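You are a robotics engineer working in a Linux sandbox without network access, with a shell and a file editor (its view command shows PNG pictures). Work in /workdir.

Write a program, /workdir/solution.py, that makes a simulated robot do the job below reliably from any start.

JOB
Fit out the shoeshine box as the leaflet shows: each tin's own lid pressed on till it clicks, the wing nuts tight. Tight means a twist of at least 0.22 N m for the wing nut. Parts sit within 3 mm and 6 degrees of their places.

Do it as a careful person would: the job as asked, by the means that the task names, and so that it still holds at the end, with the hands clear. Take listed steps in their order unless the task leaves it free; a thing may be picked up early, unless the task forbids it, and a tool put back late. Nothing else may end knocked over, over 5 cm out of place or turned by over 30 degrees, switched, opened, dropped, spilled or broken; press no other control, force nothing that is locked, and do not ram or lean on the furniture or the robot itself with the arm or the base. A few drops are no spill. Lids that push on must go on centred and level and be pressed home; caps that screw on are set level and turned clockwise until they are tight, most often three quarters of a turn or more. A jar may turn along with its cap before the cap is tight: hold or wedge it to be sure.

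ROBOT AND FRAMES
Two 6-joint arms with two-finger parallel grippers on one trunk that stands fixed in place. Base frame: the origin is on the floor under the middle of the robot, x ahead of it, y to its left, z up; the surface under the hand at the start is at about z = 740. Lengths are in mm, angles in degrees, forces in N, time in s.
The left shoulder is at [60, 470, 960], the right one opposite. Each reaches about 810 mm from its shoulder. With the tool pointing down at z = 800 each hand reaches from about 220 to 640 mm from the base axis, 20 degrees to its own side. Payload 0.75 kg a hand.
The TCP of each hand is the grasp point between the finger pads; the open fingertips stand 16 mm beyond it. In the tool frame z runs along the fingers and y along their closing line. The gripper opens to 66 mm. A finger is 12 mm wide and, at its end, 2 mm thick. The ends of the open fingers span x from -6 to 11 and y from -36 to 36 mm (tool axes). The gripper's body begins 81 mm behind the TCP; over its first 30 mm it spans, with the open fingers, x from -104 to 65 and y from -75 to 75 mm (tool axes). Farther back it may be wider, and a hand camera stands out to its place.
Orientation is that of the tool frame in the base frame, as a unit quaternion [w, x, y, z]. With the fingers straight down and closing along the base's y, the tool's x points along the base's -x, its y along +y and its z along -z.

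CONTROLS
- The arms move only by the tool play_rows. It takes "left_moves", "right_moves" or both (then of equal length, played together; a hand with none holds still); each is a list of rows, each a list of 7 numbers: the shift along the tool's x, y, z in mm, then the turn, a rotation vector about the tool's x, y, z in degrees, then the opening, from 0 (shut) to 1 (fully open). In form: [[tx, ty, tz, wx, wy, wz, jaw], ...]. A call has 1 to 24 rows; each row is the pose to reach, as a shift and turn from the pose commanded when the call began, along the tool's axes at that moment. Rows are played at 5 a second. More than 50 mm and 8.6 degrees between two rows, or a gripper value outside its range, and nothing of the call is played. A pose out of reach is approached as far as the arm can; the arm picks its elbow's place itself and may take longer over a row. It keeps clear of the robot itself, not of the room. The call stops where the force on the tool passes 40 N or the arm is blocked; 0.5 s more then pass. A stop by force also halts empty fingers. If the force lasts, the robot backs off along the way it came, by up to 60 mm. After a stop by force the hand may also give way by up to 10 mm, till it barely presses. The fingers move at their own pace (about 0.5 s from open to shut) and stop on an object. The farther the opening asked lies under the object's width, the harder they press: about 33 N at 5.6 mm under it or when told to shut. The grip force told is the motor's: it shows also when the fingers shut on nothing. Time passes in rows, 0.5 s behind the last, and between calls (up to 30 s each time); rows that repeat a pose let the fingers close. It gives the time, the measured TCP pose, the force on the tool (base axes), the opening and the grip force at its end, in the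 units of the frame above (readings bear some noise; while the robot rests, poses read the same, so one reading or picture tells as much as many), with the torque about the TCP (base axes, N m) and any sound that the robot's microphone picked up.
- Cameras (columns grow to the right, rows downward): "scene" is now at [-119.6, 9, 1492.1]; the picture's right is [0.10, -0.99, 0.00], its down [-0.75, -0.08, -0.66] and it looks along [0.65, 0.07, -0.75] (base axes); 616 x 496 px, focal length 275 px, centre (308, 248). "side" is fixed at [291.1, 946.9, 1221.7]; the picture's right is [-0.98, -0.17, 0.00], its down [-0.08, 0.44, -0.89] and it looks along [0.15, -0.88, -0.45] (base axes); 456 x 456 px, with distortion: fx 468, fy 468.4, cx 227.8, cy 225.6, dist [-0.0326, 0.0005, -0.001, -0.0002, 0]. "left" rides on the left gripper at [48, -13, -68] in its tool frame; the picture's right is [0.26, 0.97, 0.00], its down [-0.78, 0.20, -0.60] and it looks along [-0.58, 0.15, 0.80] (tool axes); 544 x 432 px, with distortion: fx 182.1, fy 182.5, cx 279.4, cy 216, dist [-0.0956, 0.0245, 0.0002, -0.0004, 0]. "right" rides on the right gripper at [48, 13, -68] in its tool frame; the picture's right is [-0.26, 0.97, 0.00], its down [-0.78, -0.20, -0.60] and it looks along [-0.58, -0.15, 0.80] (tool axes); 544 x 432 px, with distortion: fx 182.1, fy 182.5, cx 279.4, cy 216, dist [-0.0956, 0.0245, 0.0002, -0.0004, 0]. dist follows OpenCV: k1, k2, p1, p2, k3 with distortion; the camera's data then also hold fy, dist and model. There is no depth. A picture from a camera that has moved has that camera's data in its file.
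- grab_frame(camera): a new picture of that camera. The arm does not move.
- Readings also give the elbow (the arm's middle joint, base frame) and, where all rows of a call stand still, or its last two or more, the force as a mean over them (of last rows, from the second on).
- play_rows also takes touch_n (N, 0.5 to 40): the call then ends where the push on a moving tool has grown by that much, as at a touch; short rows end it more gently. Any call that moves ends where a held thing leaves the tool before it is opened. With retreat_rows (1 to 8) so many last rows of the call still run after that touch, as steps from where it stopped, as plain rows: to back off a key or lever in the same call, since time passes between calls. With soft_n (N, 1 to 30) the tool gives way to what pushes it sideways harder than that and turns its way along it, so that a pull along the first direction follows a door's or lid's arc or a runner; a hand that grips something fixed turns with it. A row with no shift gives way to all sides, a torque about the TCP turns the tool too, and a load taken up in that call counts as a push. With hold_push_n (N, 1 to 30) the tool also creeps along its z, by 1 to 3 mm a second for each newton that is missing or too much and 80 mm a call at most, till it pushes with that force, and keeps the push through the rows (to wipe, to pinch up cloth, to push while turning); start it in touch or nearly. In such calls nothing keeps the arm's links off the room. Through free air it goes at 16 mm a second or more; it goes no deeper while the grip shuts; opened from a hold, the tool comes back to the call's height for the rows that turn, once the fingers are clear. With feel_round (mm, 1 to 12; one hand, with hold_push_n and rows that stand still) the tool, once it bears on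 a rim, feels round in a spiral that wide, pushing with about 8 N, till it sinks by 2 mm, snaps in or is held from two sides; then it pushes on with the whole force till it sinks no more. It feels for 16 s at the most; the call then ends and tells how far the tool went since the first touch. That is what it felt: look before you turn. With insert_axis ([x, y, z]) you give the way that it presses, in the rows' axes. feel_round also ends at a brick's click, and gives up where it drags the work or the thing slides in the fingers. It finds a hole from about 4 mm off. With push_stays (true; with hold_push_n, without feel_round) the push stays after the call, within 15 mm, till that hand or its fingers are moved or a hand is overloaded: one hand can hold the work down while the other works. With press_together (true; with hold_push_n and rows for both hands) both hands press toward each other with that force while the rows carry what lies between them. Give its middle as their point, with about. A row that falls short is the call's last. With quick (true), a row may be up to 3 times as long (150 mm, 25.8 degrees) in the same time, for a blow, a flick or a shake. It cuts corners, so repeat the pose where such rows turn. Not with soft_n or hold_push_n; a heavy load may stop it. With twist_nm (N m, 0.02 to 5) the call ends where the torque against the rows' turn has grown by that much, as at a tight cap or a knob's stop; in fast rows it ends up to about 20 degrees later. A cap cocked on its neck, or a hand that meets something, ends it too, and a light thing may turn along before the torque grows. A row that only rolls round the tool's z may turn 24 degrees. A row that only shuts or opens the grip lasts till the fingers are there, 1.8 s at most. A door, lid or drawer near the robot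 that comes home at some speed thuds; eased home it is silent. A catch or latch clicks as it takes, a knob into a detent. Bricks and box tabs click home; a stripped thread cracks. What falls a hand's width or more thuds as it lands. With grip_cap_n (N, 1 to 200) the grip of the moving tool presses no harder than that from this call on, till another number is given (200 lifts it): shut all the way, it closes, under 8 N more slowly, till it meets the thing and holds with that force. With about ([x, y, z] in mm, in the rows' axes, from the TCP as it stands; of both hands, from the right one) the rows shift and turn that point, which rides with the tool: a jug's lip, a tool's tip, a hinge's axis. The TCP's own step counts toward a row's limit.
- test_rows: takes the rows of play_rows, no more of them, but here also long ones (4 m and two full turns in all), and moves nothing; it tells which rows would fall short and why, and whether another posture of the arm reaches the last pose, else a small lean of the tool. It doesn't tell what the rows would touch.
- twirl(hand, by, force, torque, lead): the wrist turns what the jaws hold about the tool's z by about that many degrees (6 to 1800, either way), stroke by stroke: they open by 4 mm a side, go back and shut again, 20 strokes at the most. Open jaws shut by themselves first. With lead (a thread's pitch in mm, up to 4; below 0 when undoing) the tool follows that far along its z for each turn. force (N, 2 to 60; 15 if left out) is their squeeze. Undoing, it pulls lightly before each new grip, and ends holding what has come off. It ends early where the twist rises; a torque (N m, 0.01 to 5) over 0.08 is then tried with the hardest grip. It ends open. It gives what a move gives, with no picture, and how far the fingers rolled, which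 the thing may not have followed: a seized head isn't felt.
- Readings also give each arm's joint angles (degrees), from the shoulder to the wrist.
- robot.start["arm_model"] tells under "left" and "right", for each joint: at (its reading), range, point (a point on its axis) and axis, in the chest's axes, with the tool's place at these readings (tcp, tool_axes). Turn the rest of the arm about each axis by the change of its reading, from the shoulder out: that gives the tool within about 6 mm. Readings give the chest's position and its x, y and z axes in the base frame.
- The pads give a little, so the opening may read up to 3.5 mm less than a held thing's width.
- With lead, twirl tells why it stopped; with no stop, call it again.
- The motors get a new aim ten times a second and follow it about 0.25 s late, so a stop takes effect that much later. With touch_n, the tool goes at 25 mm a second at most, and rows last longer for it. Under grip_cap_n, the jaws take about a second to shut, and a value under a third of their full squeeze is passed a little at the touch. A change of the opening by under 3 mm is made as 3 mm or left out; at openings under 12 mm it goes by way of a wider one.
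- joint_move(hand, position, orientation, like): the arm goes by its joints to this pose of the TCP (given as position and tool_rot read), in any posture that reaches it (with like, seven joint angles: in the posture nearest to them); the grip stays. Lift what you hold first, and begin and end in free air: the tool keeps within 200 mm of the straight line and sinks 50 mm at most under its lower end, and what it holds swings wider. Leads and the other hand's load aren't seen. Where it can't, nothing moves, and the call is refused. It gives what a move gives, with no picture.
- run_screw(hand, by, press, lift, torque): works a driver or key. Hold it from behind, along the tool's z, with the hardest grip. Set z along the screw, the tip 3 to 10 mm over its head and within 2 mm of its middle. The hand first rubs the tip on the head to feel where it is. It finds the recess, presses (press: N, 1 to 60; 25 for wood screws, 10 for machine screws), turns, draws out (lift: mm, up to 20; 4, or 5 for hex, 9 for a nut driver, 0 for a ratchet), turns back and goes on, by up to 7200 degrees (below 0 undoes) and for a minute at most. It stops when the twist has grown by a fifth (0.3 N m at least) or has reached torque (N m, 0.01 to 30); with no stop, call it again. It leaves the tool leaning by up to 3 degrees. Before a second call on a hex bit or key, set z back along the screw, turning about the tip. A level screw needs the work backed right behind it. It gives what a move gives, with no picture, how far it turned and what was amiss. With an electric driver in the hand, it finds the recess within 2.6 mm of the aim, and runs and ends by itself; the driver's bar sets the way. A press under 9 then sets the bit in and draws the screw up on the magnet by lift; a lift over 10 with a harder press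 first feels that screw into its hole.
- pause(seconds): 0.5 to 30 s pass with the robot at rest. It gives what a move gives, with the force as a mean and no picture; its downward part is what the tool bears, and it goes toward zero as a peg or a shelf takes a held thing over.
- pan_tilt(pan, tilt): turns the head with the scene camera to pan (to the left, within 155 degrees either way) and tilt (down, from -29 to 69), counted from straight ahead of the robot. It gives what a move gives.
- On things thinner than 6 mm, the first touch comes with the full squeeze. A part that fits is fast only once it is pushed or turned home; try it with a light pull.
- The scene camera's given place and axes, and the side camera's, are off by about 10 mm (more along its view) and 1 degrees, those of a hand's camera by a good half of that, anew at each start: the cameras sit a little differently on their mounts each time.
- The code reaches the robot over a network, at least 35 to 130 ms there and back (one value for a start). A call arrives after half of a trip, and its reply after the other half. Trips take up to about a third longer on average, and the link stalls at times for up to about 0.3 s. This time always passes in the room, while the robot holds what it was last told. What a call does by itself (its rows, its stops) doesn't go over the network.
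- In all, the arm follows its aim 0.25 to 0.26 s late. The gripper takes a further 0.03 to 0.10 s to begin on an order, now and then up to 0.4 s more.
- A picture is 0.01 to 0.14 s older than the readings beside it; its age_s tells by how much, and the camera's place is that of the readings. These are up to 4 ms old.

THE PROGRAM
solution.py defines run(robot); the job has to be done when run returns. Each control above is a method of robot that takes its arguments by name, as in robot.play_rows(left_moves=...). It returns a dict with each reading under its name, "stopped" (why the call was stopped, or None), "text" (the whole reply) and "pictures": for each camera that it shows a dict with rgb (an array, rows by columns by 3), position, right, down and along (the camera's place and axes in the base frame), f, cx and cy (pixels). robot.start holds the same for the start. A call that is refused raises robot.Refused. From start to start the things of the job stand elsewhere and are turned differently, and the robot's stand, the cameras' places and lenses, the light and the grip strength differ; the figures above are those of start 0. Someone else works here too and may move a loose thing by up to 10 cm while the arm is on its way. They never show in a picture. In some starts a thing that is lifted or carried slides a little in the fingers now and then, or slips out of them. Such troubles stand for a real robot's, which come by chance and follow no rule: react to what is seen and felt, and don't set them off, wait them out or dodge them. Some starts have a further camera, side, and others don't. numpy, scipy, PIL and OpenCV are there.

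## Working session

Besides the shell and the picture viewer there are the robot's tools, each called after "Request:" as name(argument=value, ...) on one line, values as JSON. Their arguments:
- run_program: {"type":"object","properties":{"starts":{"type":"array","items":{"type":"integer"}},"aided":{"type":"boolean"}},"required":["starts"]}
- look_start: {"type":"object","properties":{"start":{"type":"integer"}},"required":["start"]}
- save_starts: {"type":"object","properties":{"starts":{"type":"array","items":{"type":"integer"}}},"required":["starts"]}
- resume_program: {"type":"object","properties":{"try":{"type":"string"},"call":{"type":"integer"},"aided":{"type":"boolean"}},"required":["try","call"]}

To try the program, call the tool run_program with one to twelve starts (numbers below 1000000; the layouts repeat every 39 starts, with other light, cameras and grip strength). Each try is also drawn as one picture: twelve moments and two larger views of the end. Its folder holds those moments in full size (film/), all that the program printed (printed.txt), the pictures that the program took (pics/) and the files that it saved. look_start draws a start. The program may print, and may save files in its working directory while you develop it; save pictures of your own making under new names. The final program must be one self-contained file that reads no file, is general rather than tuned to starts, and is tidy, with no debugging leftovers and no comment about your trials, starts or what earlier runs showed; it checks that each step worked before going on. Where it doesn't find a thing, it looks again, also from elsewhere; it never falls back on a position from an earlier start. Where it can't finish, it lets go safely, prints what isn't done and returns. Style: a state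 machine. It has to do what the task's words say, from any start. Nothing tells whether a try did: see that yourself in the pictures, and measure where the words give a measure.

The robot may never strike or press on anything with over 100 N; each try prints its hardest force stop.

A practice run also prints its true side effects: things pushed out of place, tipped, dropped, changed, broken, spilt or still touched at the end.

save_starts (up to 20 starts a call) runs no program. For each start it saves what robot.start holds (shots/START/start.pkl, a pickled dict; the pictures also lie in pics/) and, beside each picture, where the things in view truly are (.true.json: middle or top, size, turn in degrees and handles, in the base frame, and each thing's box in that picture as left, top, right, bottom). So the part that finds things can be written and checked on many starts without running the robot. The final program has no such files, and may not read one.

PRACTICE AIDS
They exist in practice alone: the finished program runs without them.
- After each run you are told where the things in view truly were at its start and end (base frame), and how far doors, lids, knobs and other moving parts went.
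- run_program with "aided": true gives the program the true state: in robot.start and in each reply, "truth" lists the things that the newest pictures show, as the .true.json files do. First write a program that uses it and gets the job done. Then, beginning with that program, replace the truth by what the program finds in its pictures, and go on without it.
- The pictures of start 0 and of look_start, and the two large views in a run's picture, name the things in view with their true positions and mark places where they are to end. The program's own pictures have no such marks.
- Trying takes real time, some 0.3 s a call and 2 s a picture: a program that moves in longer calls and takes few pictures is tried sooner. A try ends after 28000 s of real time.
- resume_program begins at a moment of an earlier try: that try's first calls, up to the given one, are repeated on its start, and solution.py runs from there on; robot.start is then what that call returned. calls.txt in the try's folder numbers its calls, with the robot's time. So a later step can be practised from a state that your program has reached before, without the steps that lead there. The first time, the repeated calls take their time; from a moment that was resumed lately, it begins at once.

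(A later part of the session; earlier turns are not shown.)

```bash
cd /workdir && cat src/g_find.py src/h_layout.py
```

```text
# ---------------------------------------------------------------- keeping track of the things

SURVEY = (((310, 420, 1000), -5, 5, 0), ((470, 370, 1000), -10, 30, 0),
          ((420, 170, 1000), -40, 25, 35), ((330, 90, 960), -55, 12, -15))
LANDMARKS = ("box", "bar", "leaflet")
RACK_SLOTS = [flat(0, y, 6) for y in (42, 0, -42)]
LEAST_VOTE = {"leaflet": 0.0, "long": 0.0, "short": 0.0, "bottle": 0.1, "tin": 0.08, "lid": 0.08}
LEAST_SCORE = {"nut": 0.42, "lid": 0.48}
LEDGES = TABLE_Z + vec(0, DECK_Z, 29, 46)
LYING, PROPPED = (3, 3, 0.7, 2, 2, 5), (5, 5, 5, 10, 10, 10)


def vantages(arm, variety=0.0):
    """Poses from which a hand sees its half of the table."""
    s = -SIDE[arm.hand]
    return [pose(vec(x, s * y, z) + variety * RANDOM.uniform(-40, 40, 3) * vec(1, 1.5, 0.5),
                 leaning(s * heading + variety * RANDOM.uniform(-20, 20), lean) @ rz(-s * roll))
            for (x, y, z), heading, lean, roll in SURVEY]


class Finder:
    """Looks for things by their colours, and makes sure of them by their edges."""

    def __init__(self, cell):
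        self.cell, self.table, self.ghosts = cell, cell.add("table", "table"), []

    def room_for(self, thing, near=None):
        """A test of where a thing may stand: on the table, in no other thing, and close to near if given."""
        others = [t for t in self.cell.things if t.known and t not in (thing, self.table) and not t.parent
                  and {t.kind, thing.kind} != {"pad", "rest"}]
        margin = 0.4 * skin_of(thing.kind, thing.colour).width

        def allowed(spots):
            on = at(inv(self.table.T if self.table.known else flat(580, 0, TABLE_Z)), spots)
            free = (abs(on[:, 1]) < TABLE_HALF[1] - 15) & (on[:, 0] > 5 - TABLE_HALF[0]) & (on[:, 0] < 190)
            for other in others:
                on = at(inv(other.T), spots)[:, :2]
                if other.kind in ROUND_KINDS:
                    free &= np.linalg.norm(on, axis=1) > other.shape.high[0] + margin
                else:
                    free &= ((on < other.shape.low[:2] - margin) | (on > other.shape.high[:2] + margin)).any(1)
            for ghost in self.ghosts if thing.kind == "nut" else ():
                free &= np.linalg.norm(spots[:, :2] - ghost[:2], axis=1) > 15
            return free if near is None else free & (np.linalg.norm(spots[:, :2] - near[:2], axis=1) < 170)
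        return allowed

    def edge_score(self, thing, T, views, deviations):
        """How well a thing at about T would lie on the edges in some views. Nothing is taken in."""
        thing.put(None, T, *deviations)
        fits = [fit for fit in (self.cell.measure(view, thing, take=False) for view in views) if fit]
        thing.local = None
        amounts = [min(fit.amount, 80) for fit in fits]
        return (sum(fit.score * amount for fit, amount in zip(fits, amounts)) + 0.55 * 20) / (sum(amounts) + 20)

    def candidates(self, thing, sights, near):
        """Poses where a thing may be, with their votes."""
        skin, rack = skin_of(thing.kind, thing.colour), self.cell.first("rack")
        if thing.kind in DIVIDERS:
            dividers = [t for t in self.cell.things if t.kind in DIVIDERS and t.known]
            slots = [rack.T @ slot for slot in RACK_SLOTS if rack.known]
            slots = [T for T in slots if all(norm((T - t.T)[:3, 3]) > 20 for t in dividers)]
            return [(poll(sights, skin, np.r_[T[:3, 3], yaw_of(T)][None])[0], T) for T in slots]
        found = seek(sights, skin, self.room_for(thing, near), [TABLE_Z + 5 * (thing.kind == "pad")])
        return [(vote, T @ flat(0, 0, 0, yaw)) for vote, T in found for yaw in (0, 180)[:1 + (thing.kind == "box")]]

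    def find(self, things, sights, near=None):
        """Look for things that may be taken for one another, and share the places out among them."""
        views, places, rated = [sight.view for sight in sights], [], {}
        for looks, thing in {(t.kind, t.colour): t for t in things}.items():
            doubt = self.doubt(thing, len(views) == 1 and thing.kind in LANDMARKS)
            for vote, T in self.candidates(thing, sights, near):
                score = self.edge_score(thing, T, views, doubt)
                if vote > LEAST_VOTE.get(thing.kind, 0.15) and score > LEAST_SCORE.get(thing.kind, 0.52):
                    places += [T] * all(norm((T - place)[:2, 3]) > 30 for place in places)
                    key = looks, int(np.argmin([norm((T - place)[:2, 3]) for place in places]))
                    rated[key] = max(rated.get(key, (0,)), (vote + 2 * score, T, doubt), key=lambda entry: entry[0])
        table = [[rated.get(((t.kind, t.colour), k), (0,)) for k in range(len(places))] for t in things]
        merits = np.array([[max(0, entry[0] - 1.0) for entry in row] for row in table])
        pairs = [pair for pair in zip(*linear_sum_assignment(merits, maximize=True)) if merits[pair]]
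        for row, column in pairs:
            thing, (_, T, doubt) = things[row], table[row][column]
            thing.put(None, T, *doubt)
            for view in sorted(views, key=lambda view: norm((view.frame().T - T)[:3, 3])):
                self.cell.measure(view, thing)
            for sight in sights:
                sight.cover(thing.shape, inv(sight.eye) @ thing.T, 2.5)

    @staticmethod
    def doubt(thing, wide=False):
        """How far a thing may be from where its colours put it."""
        if thing.kind == "pad":
            return 6, 6, 5, 14, 5, 4
        shift, yaw = (20, 3) if wide else (3, 15) if thing.kind == "nut" else (3, 2)
        return shift, shift, FLAT, FLAT, FLAT, FLAT if thing.kind in ROUND_KINDS else yaw

    def sights(self, views):
        sights = [Sight(view, self.cell.screens(view)) for view in views]
        return [sight for sight in sights if sight.usable]

    def find_all(self, things, views, near=None):
        """Look for those things that are not known, in this order; tins and lids are told apart together."""
        sights = self.sights(views) if not all(thing.known for thing in things) else []
        for thing in things if sights else []:
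            kinds = ("tin", "lid") if thing.kind in ("tin", "lid") else (thing.kind,)
            for _ in range(2):
                if not thing.known:
                    self.find([t for t in things if t.kind in kinds and not t.known], sights, near)

    def take_bearings(self, views):
        """Find the large things, and by them the errors of cameras and arms, anew till all the views agree."""
        head, box, bar = views[0], self.cell.first("box"), self.cell.first("bar")
        for least in (0.93, 0.92, 0.9, 0.88, 0.85, 0.8, 0):
            self.cell.forget()
            self.find_all([box, bar], [head])
            if not box.known:
                continue
            for view in views[1:]:
                self.cell.measure_fingers(view)
            amounts = {view: len(seen_pieces(view, box.shape, inv(view.frame().T) @ box.T)[0]) for view in views[1:]}
            self.follow_up(sorted(amounts, key=amounts.get, reverse=True), [box, bar])
            self.find_all([self.cell.first("leaflet")], [head])
            doubt = (14, 35, FLAT, FLAT, FLAT, 1)
            places = [flat(x, 0, TABLE_Z) for x in range(550, 720, 20)]
            self.table.put(None, max(places, key=lambda T: self.edge_score(self.table, T, views, doubt)), *doubt)
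            self.follow_up(views, [self.table])
            if min(self.agreement([view for view in views if view.arm is arm], things)
                   for arm in (None, *self.cell.arms.values()) for things in ([box, bar], [self.table])) >= least:
                return

    def agreement(self, views, things):
        """How well some things lie on the edges in some views, as a share of what is usual."""
        fits = [(fit, USUAL_SCORE.get(t.kind, 0.75)) for view in views for t in things
                if t.known and (fit := self.cell.measure(view, t, take=False))]
        return (sum(fit.amount * fit.score / usual for fit, usual in fits) + 4) / (sum(fit.amount for fit, _ in fits) + 5)

    def rate(self, thing, parent, local, doubt, views):
        """How well a thing at about this pose agrees with some views together, and the pose at which it does."""
        results = []
        for first in [view for view in views if view.arm][-3:]:
            with self.cell.filter.trial():
                thing.put(parent, local, *doubt)
                self.follow_up(sorted(views, key=lambda view: (view is not first, not view.arm)), [thing])
                results.append((self.agreement(views, [thing]), thing.local))
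        return max(results, key=lambda result: result[0])

    def postures(self, thing, sights, near):
        """Poses (vote, pose, doubt) of a thing that may have fallen: on the table, or also on and against others near a point."""
        def close(spots):
            return np.linalg.norm(spots[:, :2] - near[:2], axis=1) < 190

        found = [(vote, T, self.doubt(thing)) for vote, T in self.candidates(thing, sights, None)]
        for rest in RESTS[thing.kind]:
            found += [entry + (LYING,) for entry in seek(sights, skin_of(thing.kind, thing.colour, rest), self.room_for(thing))]
        tilts = [(tilt, 90 * (thing.kind not in ROUND_KINDS)) for tilt in range(0, 181, 30)]
        for rest in [] if near is None else [UPRIGHT] + RESTS["nut"] if thing.kind == "nut" else tilts:
            found += [entry + (PROPPED,) for entry in seek(sights, skin_of(thing.kind, thing.colour, rest), close, LEDGES, 3)]
        return sorted(found, key=lambda entry: -entry[0])

    def locate(self, thing, views, near=None):
        """The pose, however a thing lies, that agrees best with the colours and edges in some views: (merit, pose, doubt)."""
        others = [t for t in self.cell.things if t.known and t is not self.table]
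        best = (0.0, None, None)
        for vote, T, doubt in self.postures(thing, self.sights(views), near)[:12]:
            if vote > -0.1:
                score, T = self.rate(thing, None, T, doubt, views)
                sunk = min([gap_between(thing.shape, T, t.shape, t.T, 0) for t in others] + [at(T, thing.shape.points)[:, 2].min() - TABLE_Z])
                merit = score + min(vote, 0.5) / 2 - 0.06 * (doubt is PROPPED) + min(0, sunk + 3) / 20
                best = max(best, (merit, T, doubt), key=lambda entry: entry[0])
        return best

    def follow_up(self, views, things):
        """Take in how some things lie in some views; what does not fit at first may fit after the rest."""
        pairs = [(view, thing) for view in views for thing in things if thing.known]
        for _ in range(2):
            pairs = [pair for pair in pairs if (fit := self.cell.measure(*pair)) and not fit.good]

    def confirm(self, thing, view):
        """Make sure of a standing thing that did not show well: look for it round its last place."""
        thing.lose()
        self.find_all([thing], [view], thing.last[:3, 3])
        if thing.known and not ((fit := self.cell.measure(view, thing, take=False)) and fit.good):
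            thing.local = None
        return thing.known

    def refresh(self):
        """Look over the table from the head: notice what is no longer where it was, and find what has not been seen."""
        view, box = self.cell.picture(), self.cell.first("box")
        loose = [t for t in self.cell.things if t.known and not t.parent and t.kind in GRASPS and not t.fallen]
        sight = Sight(view, self.cell.screens(view, loose))
        fit = self.cell.measure(view, box, False, box.doubts) if box.known else None
        if fit and fit.good and norm(unstep(inv(box.T) @ view.frame().T @ fit.T) * vec(1, 1, 0, 0, 0, 3)) > 5:
            self.cell.measure(view, box, doubts=box.doubts[1:])
        elif not (fit and fit.good):
            box.local = None
        for thing in loose:
            place = np.r_[thing.T[:3, 3], yaw_of(thing.T)][None]
            vote, share = sight.agreement(skin_of(thing.kind, thing.colour), place, 80)
            if share[0] > 0.4 and vote[0] < 0:
                fit = self.cell.measure(view, thing, take=False)
                if fit and not fit.good:
                    thing.lose()
        self.find_all([t for t in self.cell.things if t.local is None and not t.lost], [view])


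# ---------------------------------------------------------------- where the box and the parts are to go

FIXED_KINDS = ("table", "leaflet", "rack", "rest")
BOX_HALF = vec(153, 86)
STUD_HOLD, STUD_GRASP = vec(2.4, 0, 11), Grasp(None, 5.8)
NUT_REACH, HAUL_REACH, RELAY_COST = 562.0, 735.0, 5.0
Landing = collections.namedtuple("Landing", "cost T blockers")
Haul = collections.namedtuple("Haul", "near far pull goal")


def reach(arm, point):
    return norm((point - SHOULDER[arm.hand])[:2])


def footprint(thing):
    """Points on a thing's edges, as far as they are low enough to be in the box's way."""
    points = at(thing.T, thing.shape.probes)
    return points[points[:, 2] < TABLE_Z + STUD_Z]


def box_gap(T, points, end_margin=0.0):
    """How far points are from the box standing at T, seen from above."""
    over = abs(at(inv(T), points)[:, :2]) - BOX_HALF - vec(end_margin, 0)
    return float(np.linalg.norm(np.maximum(over, 0), axis=1).min())


def between(A, B, pace):
    """Poses after A up to B, about pace mm or a quarter as many degrees apart."""
    way, twist = B[:3, 3] - A[:3, 3], rotvec(A[:3, :3].T @ B[:3, :3])
    count = math.ceil(max(norm(way), 4 * norm(twist)) / pace + 1e-6)
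    return [pose(A[:3, 3] + way * k / count, A[:3, :3] @ turn(twist * k / count)) for k in range(1, count + 1)]


class Layout:
    """Decides where the box is to stand, how it gets there, and by which hands and stops a part goes."""

    def __init__(self, cell, planner):
        self.cell, self.planner, self.arms = cell, planner, list(cell.arms.values())
        self.box, self.bar = cell.first("box"), cell.first("bar")

    def standing(self):
        """What stands or lies on the table beside the box."""
        return [t for t in self.cell.things if t.known and not t.parent and t.kind not in ("table", "box")]

    def stud_ends(self, T):
        """For each arm the x, in the frame of the box at T, of the stud on its side."""
        return {arm: -SIDE[arm.hand] * STUD_X * np.sign(T[1, 0]) for arm in self.arms}

    def landings(self):
        """Poses for the box in which both hands reach into it and work its nuts from above, the best first."""
        across = 90 if abs(wrap(yaw_of(self.box.T) - 90)) < 55 else -90
        places = [flat(x, y, TABLE_Z, across + swing) for x in range(420, 520, 10) for y in range(-60, 90, 10)
                  for swing in range(-20, 26, 5)]
        shorts = [t for t in self.standing() if t.kind == "short"]
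        prints, found = {thing: footprint(thing) for thing in self.standing()}, []
        for T in [self.box.T] + places:
            reaches = [reach(arm, at(T, (x, 0, 0))) for arm, x in self.stud_ends(T).items()]
            if max(reaches) > NUT_REACH + 6 * (T is self.box.T):
                continue
            cost = sum((max(0.0, r - 510) / 30) ** 2 for r in reaches) + (wrap(yaw_of(T) - 90, 180) / 15) ** 2
            cost += ((T[1, 3] - 5) / 50) ** 2 + (max(0.0, T[0, 3] - 440) / (25 if across > 0 else 45)) ** 2
            if len(shorts) == 2:
                arm = min(self.arms, key=lambda arm: reach(arm, shorts[0].T[:3, 3]))
                wrist = at(T, (-CROSS_X * np.sign(self.stud_ends(T)[arm]), 150 * np.sign(T[1, 0]), 0))
                cost += min(14.0, (max(0.0, reach(arm, wrist) - 545) / 16) ** 2)
            blockers = []
            for thing, points in prints.items():
                gap = box_gap(T, points, 8 * (thing.kind in ROUND_KINDS))
                if thing.kind in FIXED_KINDS or thing.kind in DIVIDERS:
                    cost += 99 * (gap < 10) + (thing.kind == "long") * (max(0.0, 90 - gap) / 14) ** 2
                elif thing is self.bar:
                    blockers += [thing] * (gap < 12 or box_gap(T, at(thing.T, corners((-25, 25), (-27, 27), [0]))) < 31)
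                elif gap < 24:
                    blockers.append(thing)
            cost += 3.0 * (T is not self.box.T) + sum({"bar": 5.0, "pad": 8.0}.get(t.kind, 1.5) for t in blockers)
            if cost < 60:
                found.append(Landing(cost, T, blockers))
        return sorted(found, key=lambda landing: landing.cost)

    @staticmethod
    def stud_tool(arm, T, x, lean):
        """The tool's pose when it pinches the stud at x of the box at T, pointing away from its shoulder."""
        away = T[:3, :3].T @ (at(T, (x, 0, 0)) - SHOULDER[arm.hand])
        return T @ pose((x, 0, 135), leaning(math.degrees(math.atan2(away[1], away[0])), lean)) @ pose(-STUD_HOLD)

    def stud_path(self, arm, x, poses, leans):
        """Readings that keep a hand on a stud through these poses of the box; None if it can't."""
        path = [arm.joints(self.stud_tool(arm, T, x, lean)) for T, lean in zip(poses, leans)]
        return None if any(q is None for q in path) else path

    def stud_leans(self, arm, x, poses, firsts=range(0, 65, 5)):
        """How a hand on a stud is to lean through these poses of the box, as steadily as it can."""
        best, least = None, math.inf
        for first, last in itertools.product(firsts, range(0, 65, 5)):
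            cost, leans = ((first - last) / 8) ** 2 + (first / 30) ** 2, np.linspace(first, last, len(poses))
            above = [raised(poses[0], 40)] if len(firsts) > 1 else [poses[0]]
            path = cost < least and self.stud_path(arm, x, above + poses, np.r_[first, leans])
            if path and cost + max(map(strain, path)) < least:
                best, least = leans, cost + max(map(strain, path))
        if best is None:
            raise Trouble(f"the {arm.hand} hand can't follow the box")
        return best

    def touched(self, poses, margin):
        """The things that the box would come too near in these poses."""
        return [t for t in self.standing() if any(gap_between(self.box.shape, T, t.shape, t.T, margin) < margin for T in poses)]

    def haul(self, goal):
        """The box's way to goal. If its far stud is out of reach, its near end is lifted and drawn in first."""
        start, ends = self.box.T, self.stud_ends(goal)
        near, far = sorted(self.arms, key=lambda arm: at(start, (ends[arm], 0, 0))[0])
        inward = start[:3, 0] * np.sign(ends[near])
        draw = next(d for d in range(0, 400, 10) if reach(far, at(start, (ends[far], 0, 0)) + inward * d) < HAUL_REACH
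                    or at(start, (ends[near], 0, 0))[0] + inward[0] * d < 250)
        pull, heel = [start], pose((BOX_HALF[0] * np.sign(ends[far]), 0, 0))
        for tilt in (5, 8, 11, 14) if draw else ():
            tipped = start @ heel @ pose(R=ry(tilt * np.sign(ends[far]))) @ inv(heel)
            pull = [start] + between(start, tipped, 8) + between(tipped, shifted(tipped, inward * draw), 12)
            if not self.touched(pull[len(pull) // 3:], 7):
                break
        return Haul((near, ends[near]), (far, ends[far]), pull, goal)

    def carry(self, start, goal):
        """The box's poses from start to goal, lifted no higher than it takes to clear what is in between."""
        for lift in (10, 32, 55, 85, 115):
            up = flat(*start[:2, 3], max(TABLE_Z + lift, start[2, 3]), yaw_of(start))
            across = between(up, raised(goal, lift), 12)
            if not self.touched(across, 9):
                break
        down = between(across[-1], raised(goal, 8), 10) + between(raised(goal, 8), goal, 3)
        return between(start, up, 6) + across + down

    def spots(self, thing, keep_out):
        """Free places (x, y, z, yaw) on the table with their costs, outside the box's poses keep_out."""
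        length, width = thing.shape.high[:2]
        radius = width if thing.kind in ("bar", "pad") else length
        yaws = range(0, 180, 10) if radius < length else [0]
        spots = np.array(list(itertools.product(range(260, 720, 15), range(-570, 571, 15), [TABLE_Z], yaws)))
        along = np.linspace(radius - length, length - radius, 1 + int((length - radius) / 15))[:, None, None]
        points = spots[:, :3] + along * np.column_stack([np.cos(np.radians(spots[:, 3])), np.sin(np.radians(spots[:, 3])), 0 * spots[:, 3]])
        gaps = np.where((abs(at(inv(self.cell.first("table").T), points)[..., :2]) < TABLE_HALF - radius - 8).all(2), 60.0, 0)
        for shape, T in [(t.shape, t.T) for t in self.standing() if t is not thing] + [(self.box.shape, T) for T in keep_out]:
            over = abs(at(inv(T), points) - shape.middle)[..., :2] - (shape.high - shape.middle)[:2]
            gaps = np.minimum(gaps, np.linalg.norm(np.maximum(over, 0), axis=2) - radius - 14 * (shape is self.box.shape))
        free = gaps.min(0) > 16
        return spots[free], ((60 - gaps.min(0)[free]) / 25) ** 2

    @staticmethod
    def few(spots, costs, count):
        """Goals at the cheapest few of some places, well apart."""
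        chosen = []
        for spot in spots[np.argsort(costs)[:2000]]:
            if len(chosen) < count and all(norm(spot - other) > 40 for other in chosen):
                chosen.append(spot)
        return [Goal(None, flat(*spot)) for spot in chosen]

    @staticmethod
    def stretch(arm, spots, origin=None):
        """The cost of places far out in an arm's reach, or too near for a hand that leans to reach origin."""
        far = np.linalg.norm(spots[:, :2] - SHOULDER[arm.hand][:2], axis=1)
        least = 300 if origin is None or reach(arm, origin) < 650 else reach(arm, origin) - 110
        return (np.maximum(far - 540, 0) / 50) ** 2 + (np.maximum(least - far, 0) / 30) ** 2

    def direct(self, thing, goal, bound=25.0):
        plans = [self.planner.choose(arm, thing, goal, bound) for arm in self.arms]
        return min(filter(None, plans), key=lambda plan: plan.cost, default=None)

    def aside(self, thing, keep_out, shunned=None):
        """A plan to set a thing down where it is out of the box's way, and well away from shunned; or None."""
        spots, costs = self.spots(thing, keep_out)
        costs = costs + np.linalg.norm(spots[:, :3] - thing.T[:3, 3], axis=1) / 120
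        if shunned:
            costs += np.maximum(220 - np.linalg.norm(spots[:, :3] - shunned.T[:3, 3], axis=1), 0) / 25
        plans = []
        for arm in self.arms:
            if self.planner.choose(arm, thing):
                for goal in self.few(spots, costs + self.stretch(arm, spots, thing.T[:3, 3]), 6):
                    plans.append(self.planner.choose(arm, thing, goal))
                    if plans[-1] and plans[-1].cost < 4:
                        break
        return min(filter(None, plans), key=lambda plan: plan.cost, default=None)

    def make_way(self, thing, goal):
        """For a thing that no hand gets to its goal: the neighbour, or else the thing, to move first, with its plan."""
        others = [t for t in self.standing() if t is not thing and t.kind in GRASPS and t.kind not in DIVIDERS]
        for other in sorted(others, key=lambda t: gap_between(t.shape, t.T, thing.shape, thing.T, 300))[:4]:
            with other.imagined(None, None):
                helps = self.route(thing, goal)
            if helps and (plan := self.aside(other, [self.box.T], thing)):
                return other, plan
        return thing, None if thing.kind in DIVIDERS else self.aside(thing, [self.box.T], thing)

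    def way_in(self, thing):
        """The free shift after which a thing that is too far out, or hemmed in, is easiest to take."""
        others, table = [t for t in self.standing() + [self.box] if t is not thing and t.known], self.cell.first("table")

        def gap(T):
            return min(gap_between(thing.shape, T, t.shape, t.T, 12) for t in others)

        def cost(way):
            end = shifted(thing.T, way)
            if (abs((inv(table.T) @ end)[:2, 3]) > TABLE_HALF - 30).any() or min(map(gap, between(thing.T, end, 20))) < gap(thing.T) - 1:
                return math.inf
            arm = min(self.arms, key=lambda arm: reach(arm, end[:3, 3]))
            with thing.imagined(None, end):
                plan = self.planner.choose(arm, thing)
            return (plan.cost if plan else 30) + reach(arm, end[:3, 3]) / 40 + norm(way) / 60 - gap(end) / 4
        return min((rz(heading) @ EX * length for heading in range(0, 360, 30) for length in (35, 70)), key=cost)

    def put_away(self, arm, thing, grasp, origin):
        """A plan to get rid of the held thing: back where it came from, or onto a free spot. None if there is none."""
        goals = [origin]
        if thing.kind not in DIVIDERS:
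            spots, costs = self.spots(thing, [self.box.T] * self.box.known)
            costs += np.linalg.norm(spots[:, :2] - origin.T[:2, 3], axis=1) / 120
            goals = self.few(spots, costs + self.stretch(arm, spots), 12) + goals
        held = grasp._replace(tool=inv(thing.local))
        return next((Plan(place.cost, arm, grasp, None, place, goal) for goal in goals
                     if (place := self.planner.placing(arm, thing, held, goal))), None)

    def stops(self, thing, giver, taker):
        """Places where one hand may leave a thing for another, or for itself to take it anew."""
        if thing.kind == "short":
            taken = [t.T for t in self.cell.things if t.kind == "short" and t.parent is self.box]
            slots = [Goal(self.box, flat(x, 0, DECK_Z, 90)) for x in (-CROSS_X, CROSS_X)]
            return [slot for slot in slots if all(norm((slot.T - T)[:3, 3]) > 30 for T in taken)]
        if thing.kind in ("long", "bar"):
            return []
        spots, costs = self.spots(thing, [self.box.T])
        if self.bar.known and (thing.kind == "nut" or not self.bar.parent and thing.kind in ("tin", "lid", "bottle")):
            on_bar = at(self.bar.T, [(x, 0, BAR_HEIGHT) for x in (-100, -70, -20, 0, 20, 70, 100)])
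            spots, costs = np.vstack([spots, np.pad(on_bar, ((0, 0), (0, 1)))]), np.r_[costs, np.ones(len(on_bar))]
        return self.few(spots, costs + self.stretch(giver, spots, thing.T[:3, 3]) + self.stretch(taker, spots), 5)

    def route(self, thing, goal):
        """The plan for a thing's next leg: straight to its goal, or to a stop if that makes both ends much easier."""
        best = self.direct(thing, goal)
        least = best.cost if best else 40.0
        if least < RELAY_COST + (10 if thing.kind == "short" else 1):
            return best
        picks = {arm: self.planner.choose(arm, thing) for arm in self.arms}
        places = {arm: min((grasp.cost + stance.cost for grasp in goal.grasps or GRASPS[thing.kind]
                            if (stance := self.planner.placing(arm, thing, grasp, goal, least - RELAY_COST - grasp.cost))),
                           default=math.inf) for arm in self.arms}
        pairs = [(picks[giver].cost + places[taker] + RELAY_COST, giver, taker)
                 for giver in self.arms for taker in self.arms if picks[giver]]
        for floor, giver, taker in sorted(pairs, key=lambda pair: pair[0]):
            for stop in self.stops(thing, giver, taker) if floor < least - 1 else ():
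                first = floor < least - 2 and self.planner.choose(giver, thing, stop, least - RELAY_COST - places[taker])
                if first:
                    with thing.imagined(None, stop.T @ first.place.twin):
                        second = self.planner.choose(taker, thing, goal, least - RELAY_COST - first.cost)
                    if second:
                        best, least = first, first.cost + second.cost + RELAY_COST
        return best
```

```bash
cd /workdir && cat src/i_hands.py
```

```text
# ---------------------------------------------------------------- what the hands do

PARK = {hand: pose((250, -side * 520, 1080), DOWN) for hand, side in SIDE.items()}
ENTRY = {"long": 32, "short": 32, "tin": 7, "lid": 8, "bottle": 7, "dauber": 7, "bar": 28, "nut": 12, "pad": 12}
FEEL_PUSH = {"tin": 4, "bottle": 4, "bar": 6, "nut": 3, "pad": 6}
PECKS = [(0, 0)] * 3 + [(r * math.cos(2.4 * k), r * math.sin(2.4 * k)) for k, r in enumerate(np.linspace(0.6, 1.6, 10))]
LID_TOP, PRESS_FORCES, NUDGE_FORCE = 10.4, (8, 16, 24, 30, 36), 5.0
SEATED = (0.8, 0.8, 0.3, 0.3, 0.3, 0.3)
ASKEW = {"long": (1, 0.5, 3, 0.3, 2, 0.2), "short": (1, 0.5, 3, 0.3, 4, 0.3), "bar": (1, 1, 4, 3, 2, 0.5), "pad": (3, 3, 3, 4, 4, 2)}
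THREAD_START, TIGHT, STEADY_FORCE = 6.0, 0.4, 12.0


class Hands:
    """The moves of the job. Each checks that it worked and raises Trouble if it did not."""

    def __init__(self, cell, planner, finder, layout):
        self.cell, self.planner, self.finder, self.layout = cell, planner, finder, layout
        self.box, self.bar, self.helper = cell.first("box"), cell.first("bar"), None

    def park(self, but=None):
        self.helper = None
        for arm in sorted(self.cell.arms.values(), key=lambda arm: -arm.T[2, 3]):
            if arm is not but and norm(unstep(inv(PARK[arm.hand]) @ arm.read)) > 40:
                self.planner.travel(arm, arm.tool_at(joints_for(arm.hand, PARK[arm.hand])))

    def retreat(self, arm, height=45):
        """Draw a hand up and away from whatever it touches."""
        ways = (lifted(arm.T, height), lifted(arm.T, height / 2), arm.T @ pose((0, 0, -height)))
        path = next(filter(None, (arm.line(T, 8) for T in ways)), None)
        if path:
            arm.follow(path)

    @staticmethod
    def check_hold(arm, grasp):
        if not max(grasp.width - 4, 1.2) < arm.width < grasp.width + 2.5:
            raise Trouble(f"the {arm.hand} hand has no proper hold")

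    def near(self, thing):
        """The large things that help to place a hand near a thing."""
        return [t for t in (self.box, self.bar) if t is not thing and t.known and not isinstance(t.parent, Arm)
                and norm((t.T - thing.T)[:3, 3]) < 330]

    def watch(self, arm, thing):
        """Look at a thing at the box, with the other hand too if it helps; the box has to show where it is expected."""
        things = [self.box] + [self.bar] * (self.bar.seated and thing is not self.bar) + [thing]
        if not any([self.box in self.cell.look(eye, *things)[1] for eye in (arm, self.helper) if eye]):
            if self.helper or not arm.held:
                raise Trouble("the box is not where it was")
            self.call_helper(arm, thing)
            self.watch(arm, thing)

    def call_helper(self, arm, thing):
        """Bring the idle hand to where it sees the held thing's foot and its seat from another side."""
        if not self.helper:
            foot = at(thing.T, (STUD_X * (thing is self.bar) * SIDE[arm.hand] * np.sign(thing.T[1, 0]), 0, 0))
            helper, T = self.planner.vantage(foot, [at(arm.T, arm.camera.local[:3, 3])])
            self.planner.travel(helper, T, FULL_OPENING)
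            self.helper = helper

    @staticmethod
    def above(thing, hold, height):
        """The tool's pose over a grasp, with its fingertips so high above the thing."""
        tool = thing.T @ hold
        return lifted(tool, at(thing.T, thing.shape.points)[:, 2].max() - at(tool, PINCH)[2] + height)

    def approach(self, plan, thing):
        """Bring the open hand over a thing and look at it. Tells whether the plan's grasp still fits."""
        arm, hold, expected = plan.arm, plan.pick.twin @ plan.grasp.tool, thing.T
        self.planner.travel(arm, self.above(thing, hold, 28), plan.grasp.wide)
        view, shown = self.cell.look(arm, *self.near(thing), thing)
        if thing not in shown and not thing.parent and not self.finder.confirm(thing, view):
            raise Trouble(f"the {thing.name} is not where it was")
        q, obstacles = arm.joints(thing.T @ hold), self.planner.obstacles(arm, [thing])
        return (norm((thing.T - expected)[:3, 3]) < 20 and q is not None
                and self.planner.clearance(arm, q, plan.grasp.wide, obstacles, 1) > 0)

    def pick(self, plan, thing):
        arm, hold = plan.arm, plan.pick.twin @ plan.grasp.tool
        arm.go(self.above(thing, hold, 9), 10)
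        self.cell.look(arm, thing)
        arm.settle(self.above(thing, hold, 8), 2.0)
        arm.go(thing.T @ hold, 7)
        arm.settle(thing.T @ hold, 1.5)
        local = inv(arm.T) @ thing.T @ plan.pick.twin
        arm.grip(*[plan.grasp.width] * (plan.grasp.width > 12), SHUT)
        self.check_hold(arm, plan.grasp)
        lift, thing.seated = ENTRY[thing.kind] + 15 if thing.parent else 30, False
        thing.put(arm, local, 1, 1, 1.5, 2, 2, 1.5)
        arm.go(raised(arm.T, lift), 5)
        self.check_hold(arm, plan.grasp)
        self.cell.look(arm, thing)

    def stance_for(self, plan, thing):
        """The stance at a plan's goal for the thing as it now lies in the hand."""
        grasp = plan.grasp._replace(tool=inv(thing.local))
        return self.planner.placing(plan.arm, thing, grasp, plan.goal, 40.0) or plan.place

    def let_go(self, plan, thing, parent):
        """Unload the arm, open the fingers as far as there is room, and draw them up."""
        arm, grasp = plan.arm, plan.grasp
        self.park(but=arm)
        obstacles = self.planner.obstacles(arm)
        openings = np.linspace(grasp.wide, grasp.loose, 5)
        arm.grip(SHUT)
        thing.hand_to(parent, 0.5, 0.5, 1, 1, 1, 0.5)
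        arm.grip(next((o for o in openings if self.planner.clearance(arm, arm.q, o, obstacles, 2) > 1.5), grasp.loose))
        self.retreat(arm, 45)

    def set_down(self, plan, thing):
        """Stand the held thing on the table or on the bar."""
        arm = plan.arm
        place = plan.goal.T @ self.stance_for(plan, thing).twin
        self.planner.travel(arm, raised(place, 30) @ inv(thing.local))
        self.check_hold(arm, plan.grasp)
        self.cell.look(arm, *self.near(thing), thing)
        arm.go(raised(place, 6) @ inv(thing.local), 6)
        self.cell.look(arm, thing)
        arm.go(raised(place, -1.5) @ inv(thing.local), 2, free=False)
        self.check_hold(arm, plan.grasp)
        self.let_go(plan, thing, None)
        thing.put(None, flat(*thing.T[:2, 3], place[2, 3], yaw_of(thing.T)), self.finder.doubt(thing))
        self.cell.look(arm, thing)

    def lay_down(self, arm):
        """Get rid of the held thing just as it hangs in the hand, over a free spot or else where it is."""
        thing = arm.held
        spots, costs = self.layout.spots(thing, [self.box.T] * self.box.known)
        lowest = at(thing.T, thing.shape.points)[:, 2].min()
        for goal in self.layout.few(spots, costs + np.linalg.norm(spots[:, :2] - thing.T[:2, 3], axis=1) / 100, 8):
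            with contextlib.suppress(Trouble):
                self.planner.travel(arm, shifted(arm.T, np.r_[(goal.T - thing.T)[:2, 3], TABLE_Z + 20 - lowest]))
                arm.go(raised(arm.T, -20), 4, free=False)
                break
        arm.grip(FULL_OPENING)
        thing.lose()
        self.retreat(arm, 80)

    def hover(self, plan, thing, seat):
        """Bring the held thing just over its seat in the box, looking at both as it comes nearer."""
        arm, entry = plan.arm, ENTRY[thing.kind]

        def aim(height, swing=0):
            return self.box.T @ raised(seat, height) @ flat(0, 0, 0, swing) @ inv(thing.local)

        def room(swing):
            q = arm.joints(aim(entry + 24, swing))
            return -99 if q is None else self.planner.clearance(arm, q, arm.width, self.planner.obstacles(arm), 9, thing) - strain(q)

        swing = max((20, -20, 15, -15, 25, -25), key=room) if thing.kind == "long" else 0
        self.planner.travel(arm, aim(max(entry + 24, 45), swing))
        for height, swing in [(entry + 14, swing)] * bool(swing) + [(entry + 12, 0), (entry + 4, 0)]:
            self.check_hold(arm, plan.grasp)
            self.watch(arm, thing)
            arm.go(aim(height, swing), 5)

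    def height(self, thing, seat):
        return (inv(self.box.T @ seat) @ thing.T)[2, 3]

    def sink(self, plan, thing, seat, floor):
        """Lower the held thing into its seat down to floor: straight if it goes, else feeling or pecking for it."""
        arm, entry = plan.arm, ENTRY[thing.kind]
        for count, peck in enumerate(PECKS[:4] if thing.kind in FEEL_PUSH else PECKS):
            def aim(height):
                return self.box.T @ shifted(seat, (*peck, height)) @ inv(thing.local)
            if count or thing.kind == "dauber":
                with contextlib.suppress(Trouble):
                    self.call_helper(arm, thing)
            self.watch(arm, thing)
            arm.settle(aim(max(entry + 2.5, floor)))
            if floor > entry - 3:
                return arm.go(aim(floor), 1.5, free=False)
            for stop in sorted({max(floor, entry - 4.5), floor}, reverse=True):
                arm.go(aim(stop), 1.5 if stop > entry - 8 else 3, free=False)
                if self.height(thing, seat) > stop + 2.5:
                    break
            if self.height(thing, seat) > floor + 2.5 and thing.kind in FEEL_PUSH:
                arm.follow([arm.q] * 2, hold_push_n=FEEL_PUSH[thing.kind], feel_round=3, insert_axis=(-arm.T[2, :3]).tolist())
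            self.check_hold(arm, plan.grasp)
            self.watch(arm, thing)
            if self.height(thing, seat) < floor + 3:
                return None
            arm.go(raised(arm.T, entry + 4 - self.height(thing, seat)), 3)
        raise Trouble(f"the {thing.name} does not go in")

    def slot_in(self, plan, divider, seat):
        """Lower a divider while both its ends sway across their slots; with both of them caught, push it home."""
        arm, entry = plan.arm, ENTRY[divider.kind]

        def aim(height, one=0.0, other=0.0):
            yaw = math.degrees((one - other) / 2 / divider.shape.high[0])
            return self.box.T @ seat @ flat(0, (one + other) / 2, height, yaw) @ inv(divider.local)

        for sway in (1.5, 2.2, 2.2):
            self.watch(arm, divider)
            arm.settle(aim(entry + 3), 0.7)
            path = [arm.joints(aim(entry + 1 - k / 4, sway * math.sin(k / 1.9), sway * math.cos(k / 1.9))) for k in range(36)]
            if any(q is None for q in path):
                break
            arm.follow(path, free=False)
            self.check_hold(arm, plan.grasp)
            self.watch(arm, divider)
            ends = at(inv(self.box.T @ seat) @ divider.T, corners(vec(-1, 1) * divider.shape.high[0], [0], [0]))
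            if ends[:, 2].max() < entry - 1.5:
                arm.go(raised(arm.T, -1.5 - ends[:, 2].mean()), 3, free=False)
                self.watch(arm, divider)
                if self.height(divider, seat) < 4:
                    return
            arm.go(raised(arm.T, entry + 8 - self.height(divider, seat)), 3)
        raise Trouble(f"the {divider.name} does not go in")

    def insert(self, plan, thing):
        stance = self.stance_for(plan, thing)
        seat = plan.goal.local @ stance.twin
        self.hover(plan, thing, seat)
        if thing.kind in DIVIDERS:
            self.slot_in(plan, thing, seat)
        else:
            self.sink(plan, thing, seat, stance.drop)
        self.let_go(plan, thing, self.box)
        thing.put(self.box, seat, *SEATED)

    def look_at(self, point, views):
        """One more view of a point, from another side than these."""
        arm, T = self.planner.vantage(point, [view.frame().T[:3, 3] for view in views])
        self.park(but=arm)
        self.planner.travel(arm, T, FULL_OPENING)
        return self.cell.look(arm, *[t for t in (self.box, self.bar) if t.known and (t is self.box or t.seated)])

    def verify(self, thing, seat):
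        """Measure how a thing has come to lie in the box; from more sides, unless it plainly is in its seat."""
        thing.put(self.box, seat, *SEATED)
        top = at(thing.T, EZ * thing.shape.high[2])
        arm = next((arm for arm in self.cell.arms.values() if norm(arm.T[:3, 3] - top) < 130), None)
        view, shown = self.cell.look(arm, self.box) if arm else self.look_at(top, [])
        if self.box not in shown:
            raise Trouble("the box is not where it was")
        views, doubt = [view], ASKEW.get(thing.kind, (4, 4, 2, 7, 7, 0))
        while True:
            seated = self.finder.rate(thing, self.box, seat, SEATED, views)[0]
            askew, local = self.finder.rate(thing, self.box, raised(seat, 3), doubt, views)
            askew -= (0.11 if len(views) == 1 else 0.05) + 0.25 * ((inv(seat) @ local)[2, 3] < -0.7)
            if seated > max(askew, 0.85) or len(views) == 3:
                break
            views.append(self.look_at(top, views)[0])
        if max(seated, askew) < 0.72:
            thing.lose()
            raise Trouble(f"the {thing.name} is not in its place")
        thing.put(self.box, seat if seated > askew else local, *SEATED)
        self.finder.follow_up(views, [thing])

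    def touch(self, thing, point, busy=None):
        """Set the shut fingertips of the free hand that gets there best on a point of a thing. Gives that arm."""
        stances = [(stance, arm) for arm in self.cell.arms.values()
                   if arm is not busy and (stance := self.planner.poke(arm, thing, point))]
        if not stances:
            raise Trouble(f"no fingertip gets at the {thing.name}")
        stance, arm = min(stances, key=lambda pair: pair[0].cost)
        ground = thing.parent or thing
        tool = inv(ground.T) @ stance.tool
        if not busy:
            self.park(but=arm)
        self.planner.travel(arm, raised(ground.T @ tool, 40), SHUT)
        self.cell.look(arm, ground)
        arm.go(raised(ground.T @ tool, 6), 7)
        arm.settle(raised(ground.T @ tool, 4), 1.2)
        arm.go(ground.T @ tool, 2, free=False)
        return arm

    def press(self, lid):
        """Press a lid straight down, harder and harder, till it clicks."""
        arm, known = self.touch(lid, (0, 0, LID_TOP)), len(self.cell.sounds)
        touch = arm.q
        for force in PRESS_FORCES:
            stopped = arm.follow([arm.bearing(touch, -EZ * share * force) for share in (0.85, 1, 1)], free=False)["stopped"]
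            if stopped or self.cell.sounds[known:]:
                break
        if not stopped:
            arm.follow([arm.bearing(touch, -EZ * share * force) for share in (0.6, 0.2)], free=False)
        self.retreat(arm)

    def nudge(self, thing, way):
        """Draw a thing along way, with a fingertip pressed lightly on its top. Gives the arm that did it."""
        lead = (thing.T[:3, :3].T @ unit(way))[:2] * 6 * (thing.kind in ROUND_KINDS)
        arm = self.touch(thing, np.r_[lead, thing.shape.high[2]])
        path = [arm.q] * 2 + (arm.line(shifted(arm.T, way), max(1.5, norm(way) / 20)) or [])
        arm.follow([arm.bearing(q, -EZ * NUDGE_FORCE) for q in path], free=False)
        self.retreat(arm)
        return arm

    def start_nut(self, plan, nut):
        """Set the held nut on its stud with the wrist wound back, and turn it under a light push."""
        arm = plan.arm
        seats = [plan.goal.local @ twin for twin in TWINS["tin"]]
        rolls = [(abs(SIDE[arm.hand] * q[5] + 155), k) for k, seat in enumerate(seats)
                 if (q := arm.joints(self.box.T @ seat @ inv(nut.local))) is not None]
        if not rolls:
            raise Trouble("the stud is out of reach")
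        seat = seats[min(rolls)[1]]
        self.hover(plan, nut, seat)
        self.sink(plan, nut, seat, THREAD_START)
        self.park(but=arm)
        while SIDE[arm.hand] * arm.q[5] < 100:
            before = arm.q[5]
            reply = arm.roll(65, 6.5, -nut.local[:3, 2], about=nut.local[:3, 3].tolist(), hold_push_n=3, twist_nm=0.3)
            if reply["stopped"] or abs(arm.q[5] - before) < 30:
                break
        self.check_hold(arm, plan.grasp)
        height = self.height(nut, seat)
        self.let_go(plan, nut, self.box)
        nut.put(self.box, flat(*seat[:2, 3], seat[2, 3] + height, yaw_of(nut.local)), 0.3, 0.3, 1, 0.5, 0.5, 3)
        self.watch(arm, nut)

    def straddle(self, arm, nut):
        """The tool's pose with a finger on either side of a nut's hub, between its wings, the wrist wound back."""
        axis = flat(*nut.T[:3, 3], yaw_of(nut.T))
        tools = [axis @ pose((0, 0, 22), rz(yaw) @ DOWN) @ pose((-1, 0, 0)) for yaw in (-20, 160)]
        rolls = [(abs(SIDE[arm.hand] * q[5] + 60), k) for k, T in enumerate(tools) if (q := arm.joints(T)) is not None]
        if not rolls:
            raise Trouble("the stud is out of reach")
        return tools[min(rolls)[1]]

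    def screw(self, nut):
        """Run a started nut down by its wings, half a turn a stroke, and tighten it."""
        arm = min(self.cell.arms.values(), key=lambda arm: reach(arm, nut.T[:3, 3]))
        self.planner.travel(arm, raised(self.straddle(arm, nut), 24), 50)
        idle = []
        for _ in range(16):
            self.watch(arm, nut)
            tool = self.straddle(arm, nut)
            turn_back = SIDE[arm.hand] * (arm.joints(tool)[5] - arm.q[5])
            if abs(turn_back) > 20:
                arm.roll(turn_back, 20)
            arm.settle(tool, 0.8)
            arm.grip(20)
            begin = arm.q[5]
            reply = arm.roll(min(215, 160 - SIDE[arm.hand] * begin), 10, twist_nm=0.15)
            tight = bool(reply["stopped"]) and self.tighten(arm, float(np.median(idle or [0.12])))
            idle += [] if reply["stopped"] else [arm.twist]
            turned = SIDE[arm.hand] * (arm.q[5] - begin)
            nut.local = nut.local @ flat(0, 0, -turned / 430, min(0, 35 - turned))
            nut.loosen(0, 0, 0.3, 0, 0, 8)
            arm.roll(-8, 8)
            arm.grip(50)
            if self.helper:
                self.retreat(self.helper)
                self.park(but=arm)
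            if tight:
                self.retreat(arm, 35)
                self.watch(arm, nut)
                return
            arm.roll(8 - turned, 20)
        raise Trouble("the nut does not tighten")

    def tighten(self, arm, idle):
        """Turn on in small steps till the twist is well above that of the wrist alone."""
        twists = [abs(arm.twist) - abs(idle)]
        while len(twists) < 50 and SIDE[arm.hand] * arm.q[5] < 165:
            if np.mean(twists[-2:]) >= TIGHT:
                return True
            if not self.helper and sum(twist > 0.12 for twist in twists) > 15:
                self.steady(arm)
            arm.roll(1.0 if twists[-1] > 0.12 else 2.5, 5)
            twists.append(abs(arm.twist) - abs(idle))
        return False

    def steady(self, arm):
        """Keep the box from turning along with a nut: the other hand bears on the far end of the bar."""
        helper = self.touch(self.bar, (105 * SIDE[arm.hand] * np.sign(self.bar.T[1, 0]), 0, BAR_HEIGHT), arm)
        helper.follow([helper.bearing(helper.q, -EZ * STEADY_FORCE)] * 2, free=False)
        self.helper = helper

    def pinch_stud(self, arm, x, lean):
        def tool(height):
            return raised(self.layout.stud_tool(arm, self.box.T, x, lean), height)
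        self.planner.travel(arm, tool(40), 30)
        self.cell.look(arm, self.box)
        arm.go(tool(22), 8)
        self.cell.look(arm, self.box)
        arm.go(tool(0), 6)
        arm.settle(tool(0), 1.0)
        arm.grip(SHUT)
        self.check_hold(arm, STUD_GRASP)

    def haul(self, haul):
        """Take the box by its two studs and set it down at its new place."""
        (near, near_x), (far, far_x) = haul.near, haul.far
        leans = self.layout.stud_leans(near, near_x, haul.pull + self.layout.carry(haul.pull[-1], haul.goal))
        self.pinch_stud(near, near_x, leans[0])
        if len(haul.pull) > 1:
            near.follow(self.layout.stud_path(near, near_x, haul.pull, leans), free=False)
            self.box.put(None, haul.pull[-1], 4, 6, 3, 1, 1.5, 2)
            self.check_hold(near, STUD_GRASP)
            self.cell.look(None, self.box)
            self.cell.look(near, self.box)
        poses = [self.box.T] + self.layout.carry(self.box.T, haul.goal)
        far_leans = self.layout.stud_leans(far, far_x, poses)
        self.pinch_stud(far, far_x, far_leans[0])
        leans = self.layout.stud_leans(near, near_x, poses, [leans[len(haul.pull) - 1]])
        self.cell.play({near: (self.layout.stud_path(near, near_x, poses, leans), SHUT),
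                        far: (self.layout.stud_path(far, far_x, poses, far_leans), SHUT)}, False)
        self.box.put(None, haul.goal, 4, 4, FLAT, FLAT, FLAT, 1.5)
        self.cell.play({arm: ([arm.q], 30) for arm in (near, far)}, False)
        for arm in (near, far):
            self.retreat(arm, 40)
            self.cell.look(arm, self.box)
```

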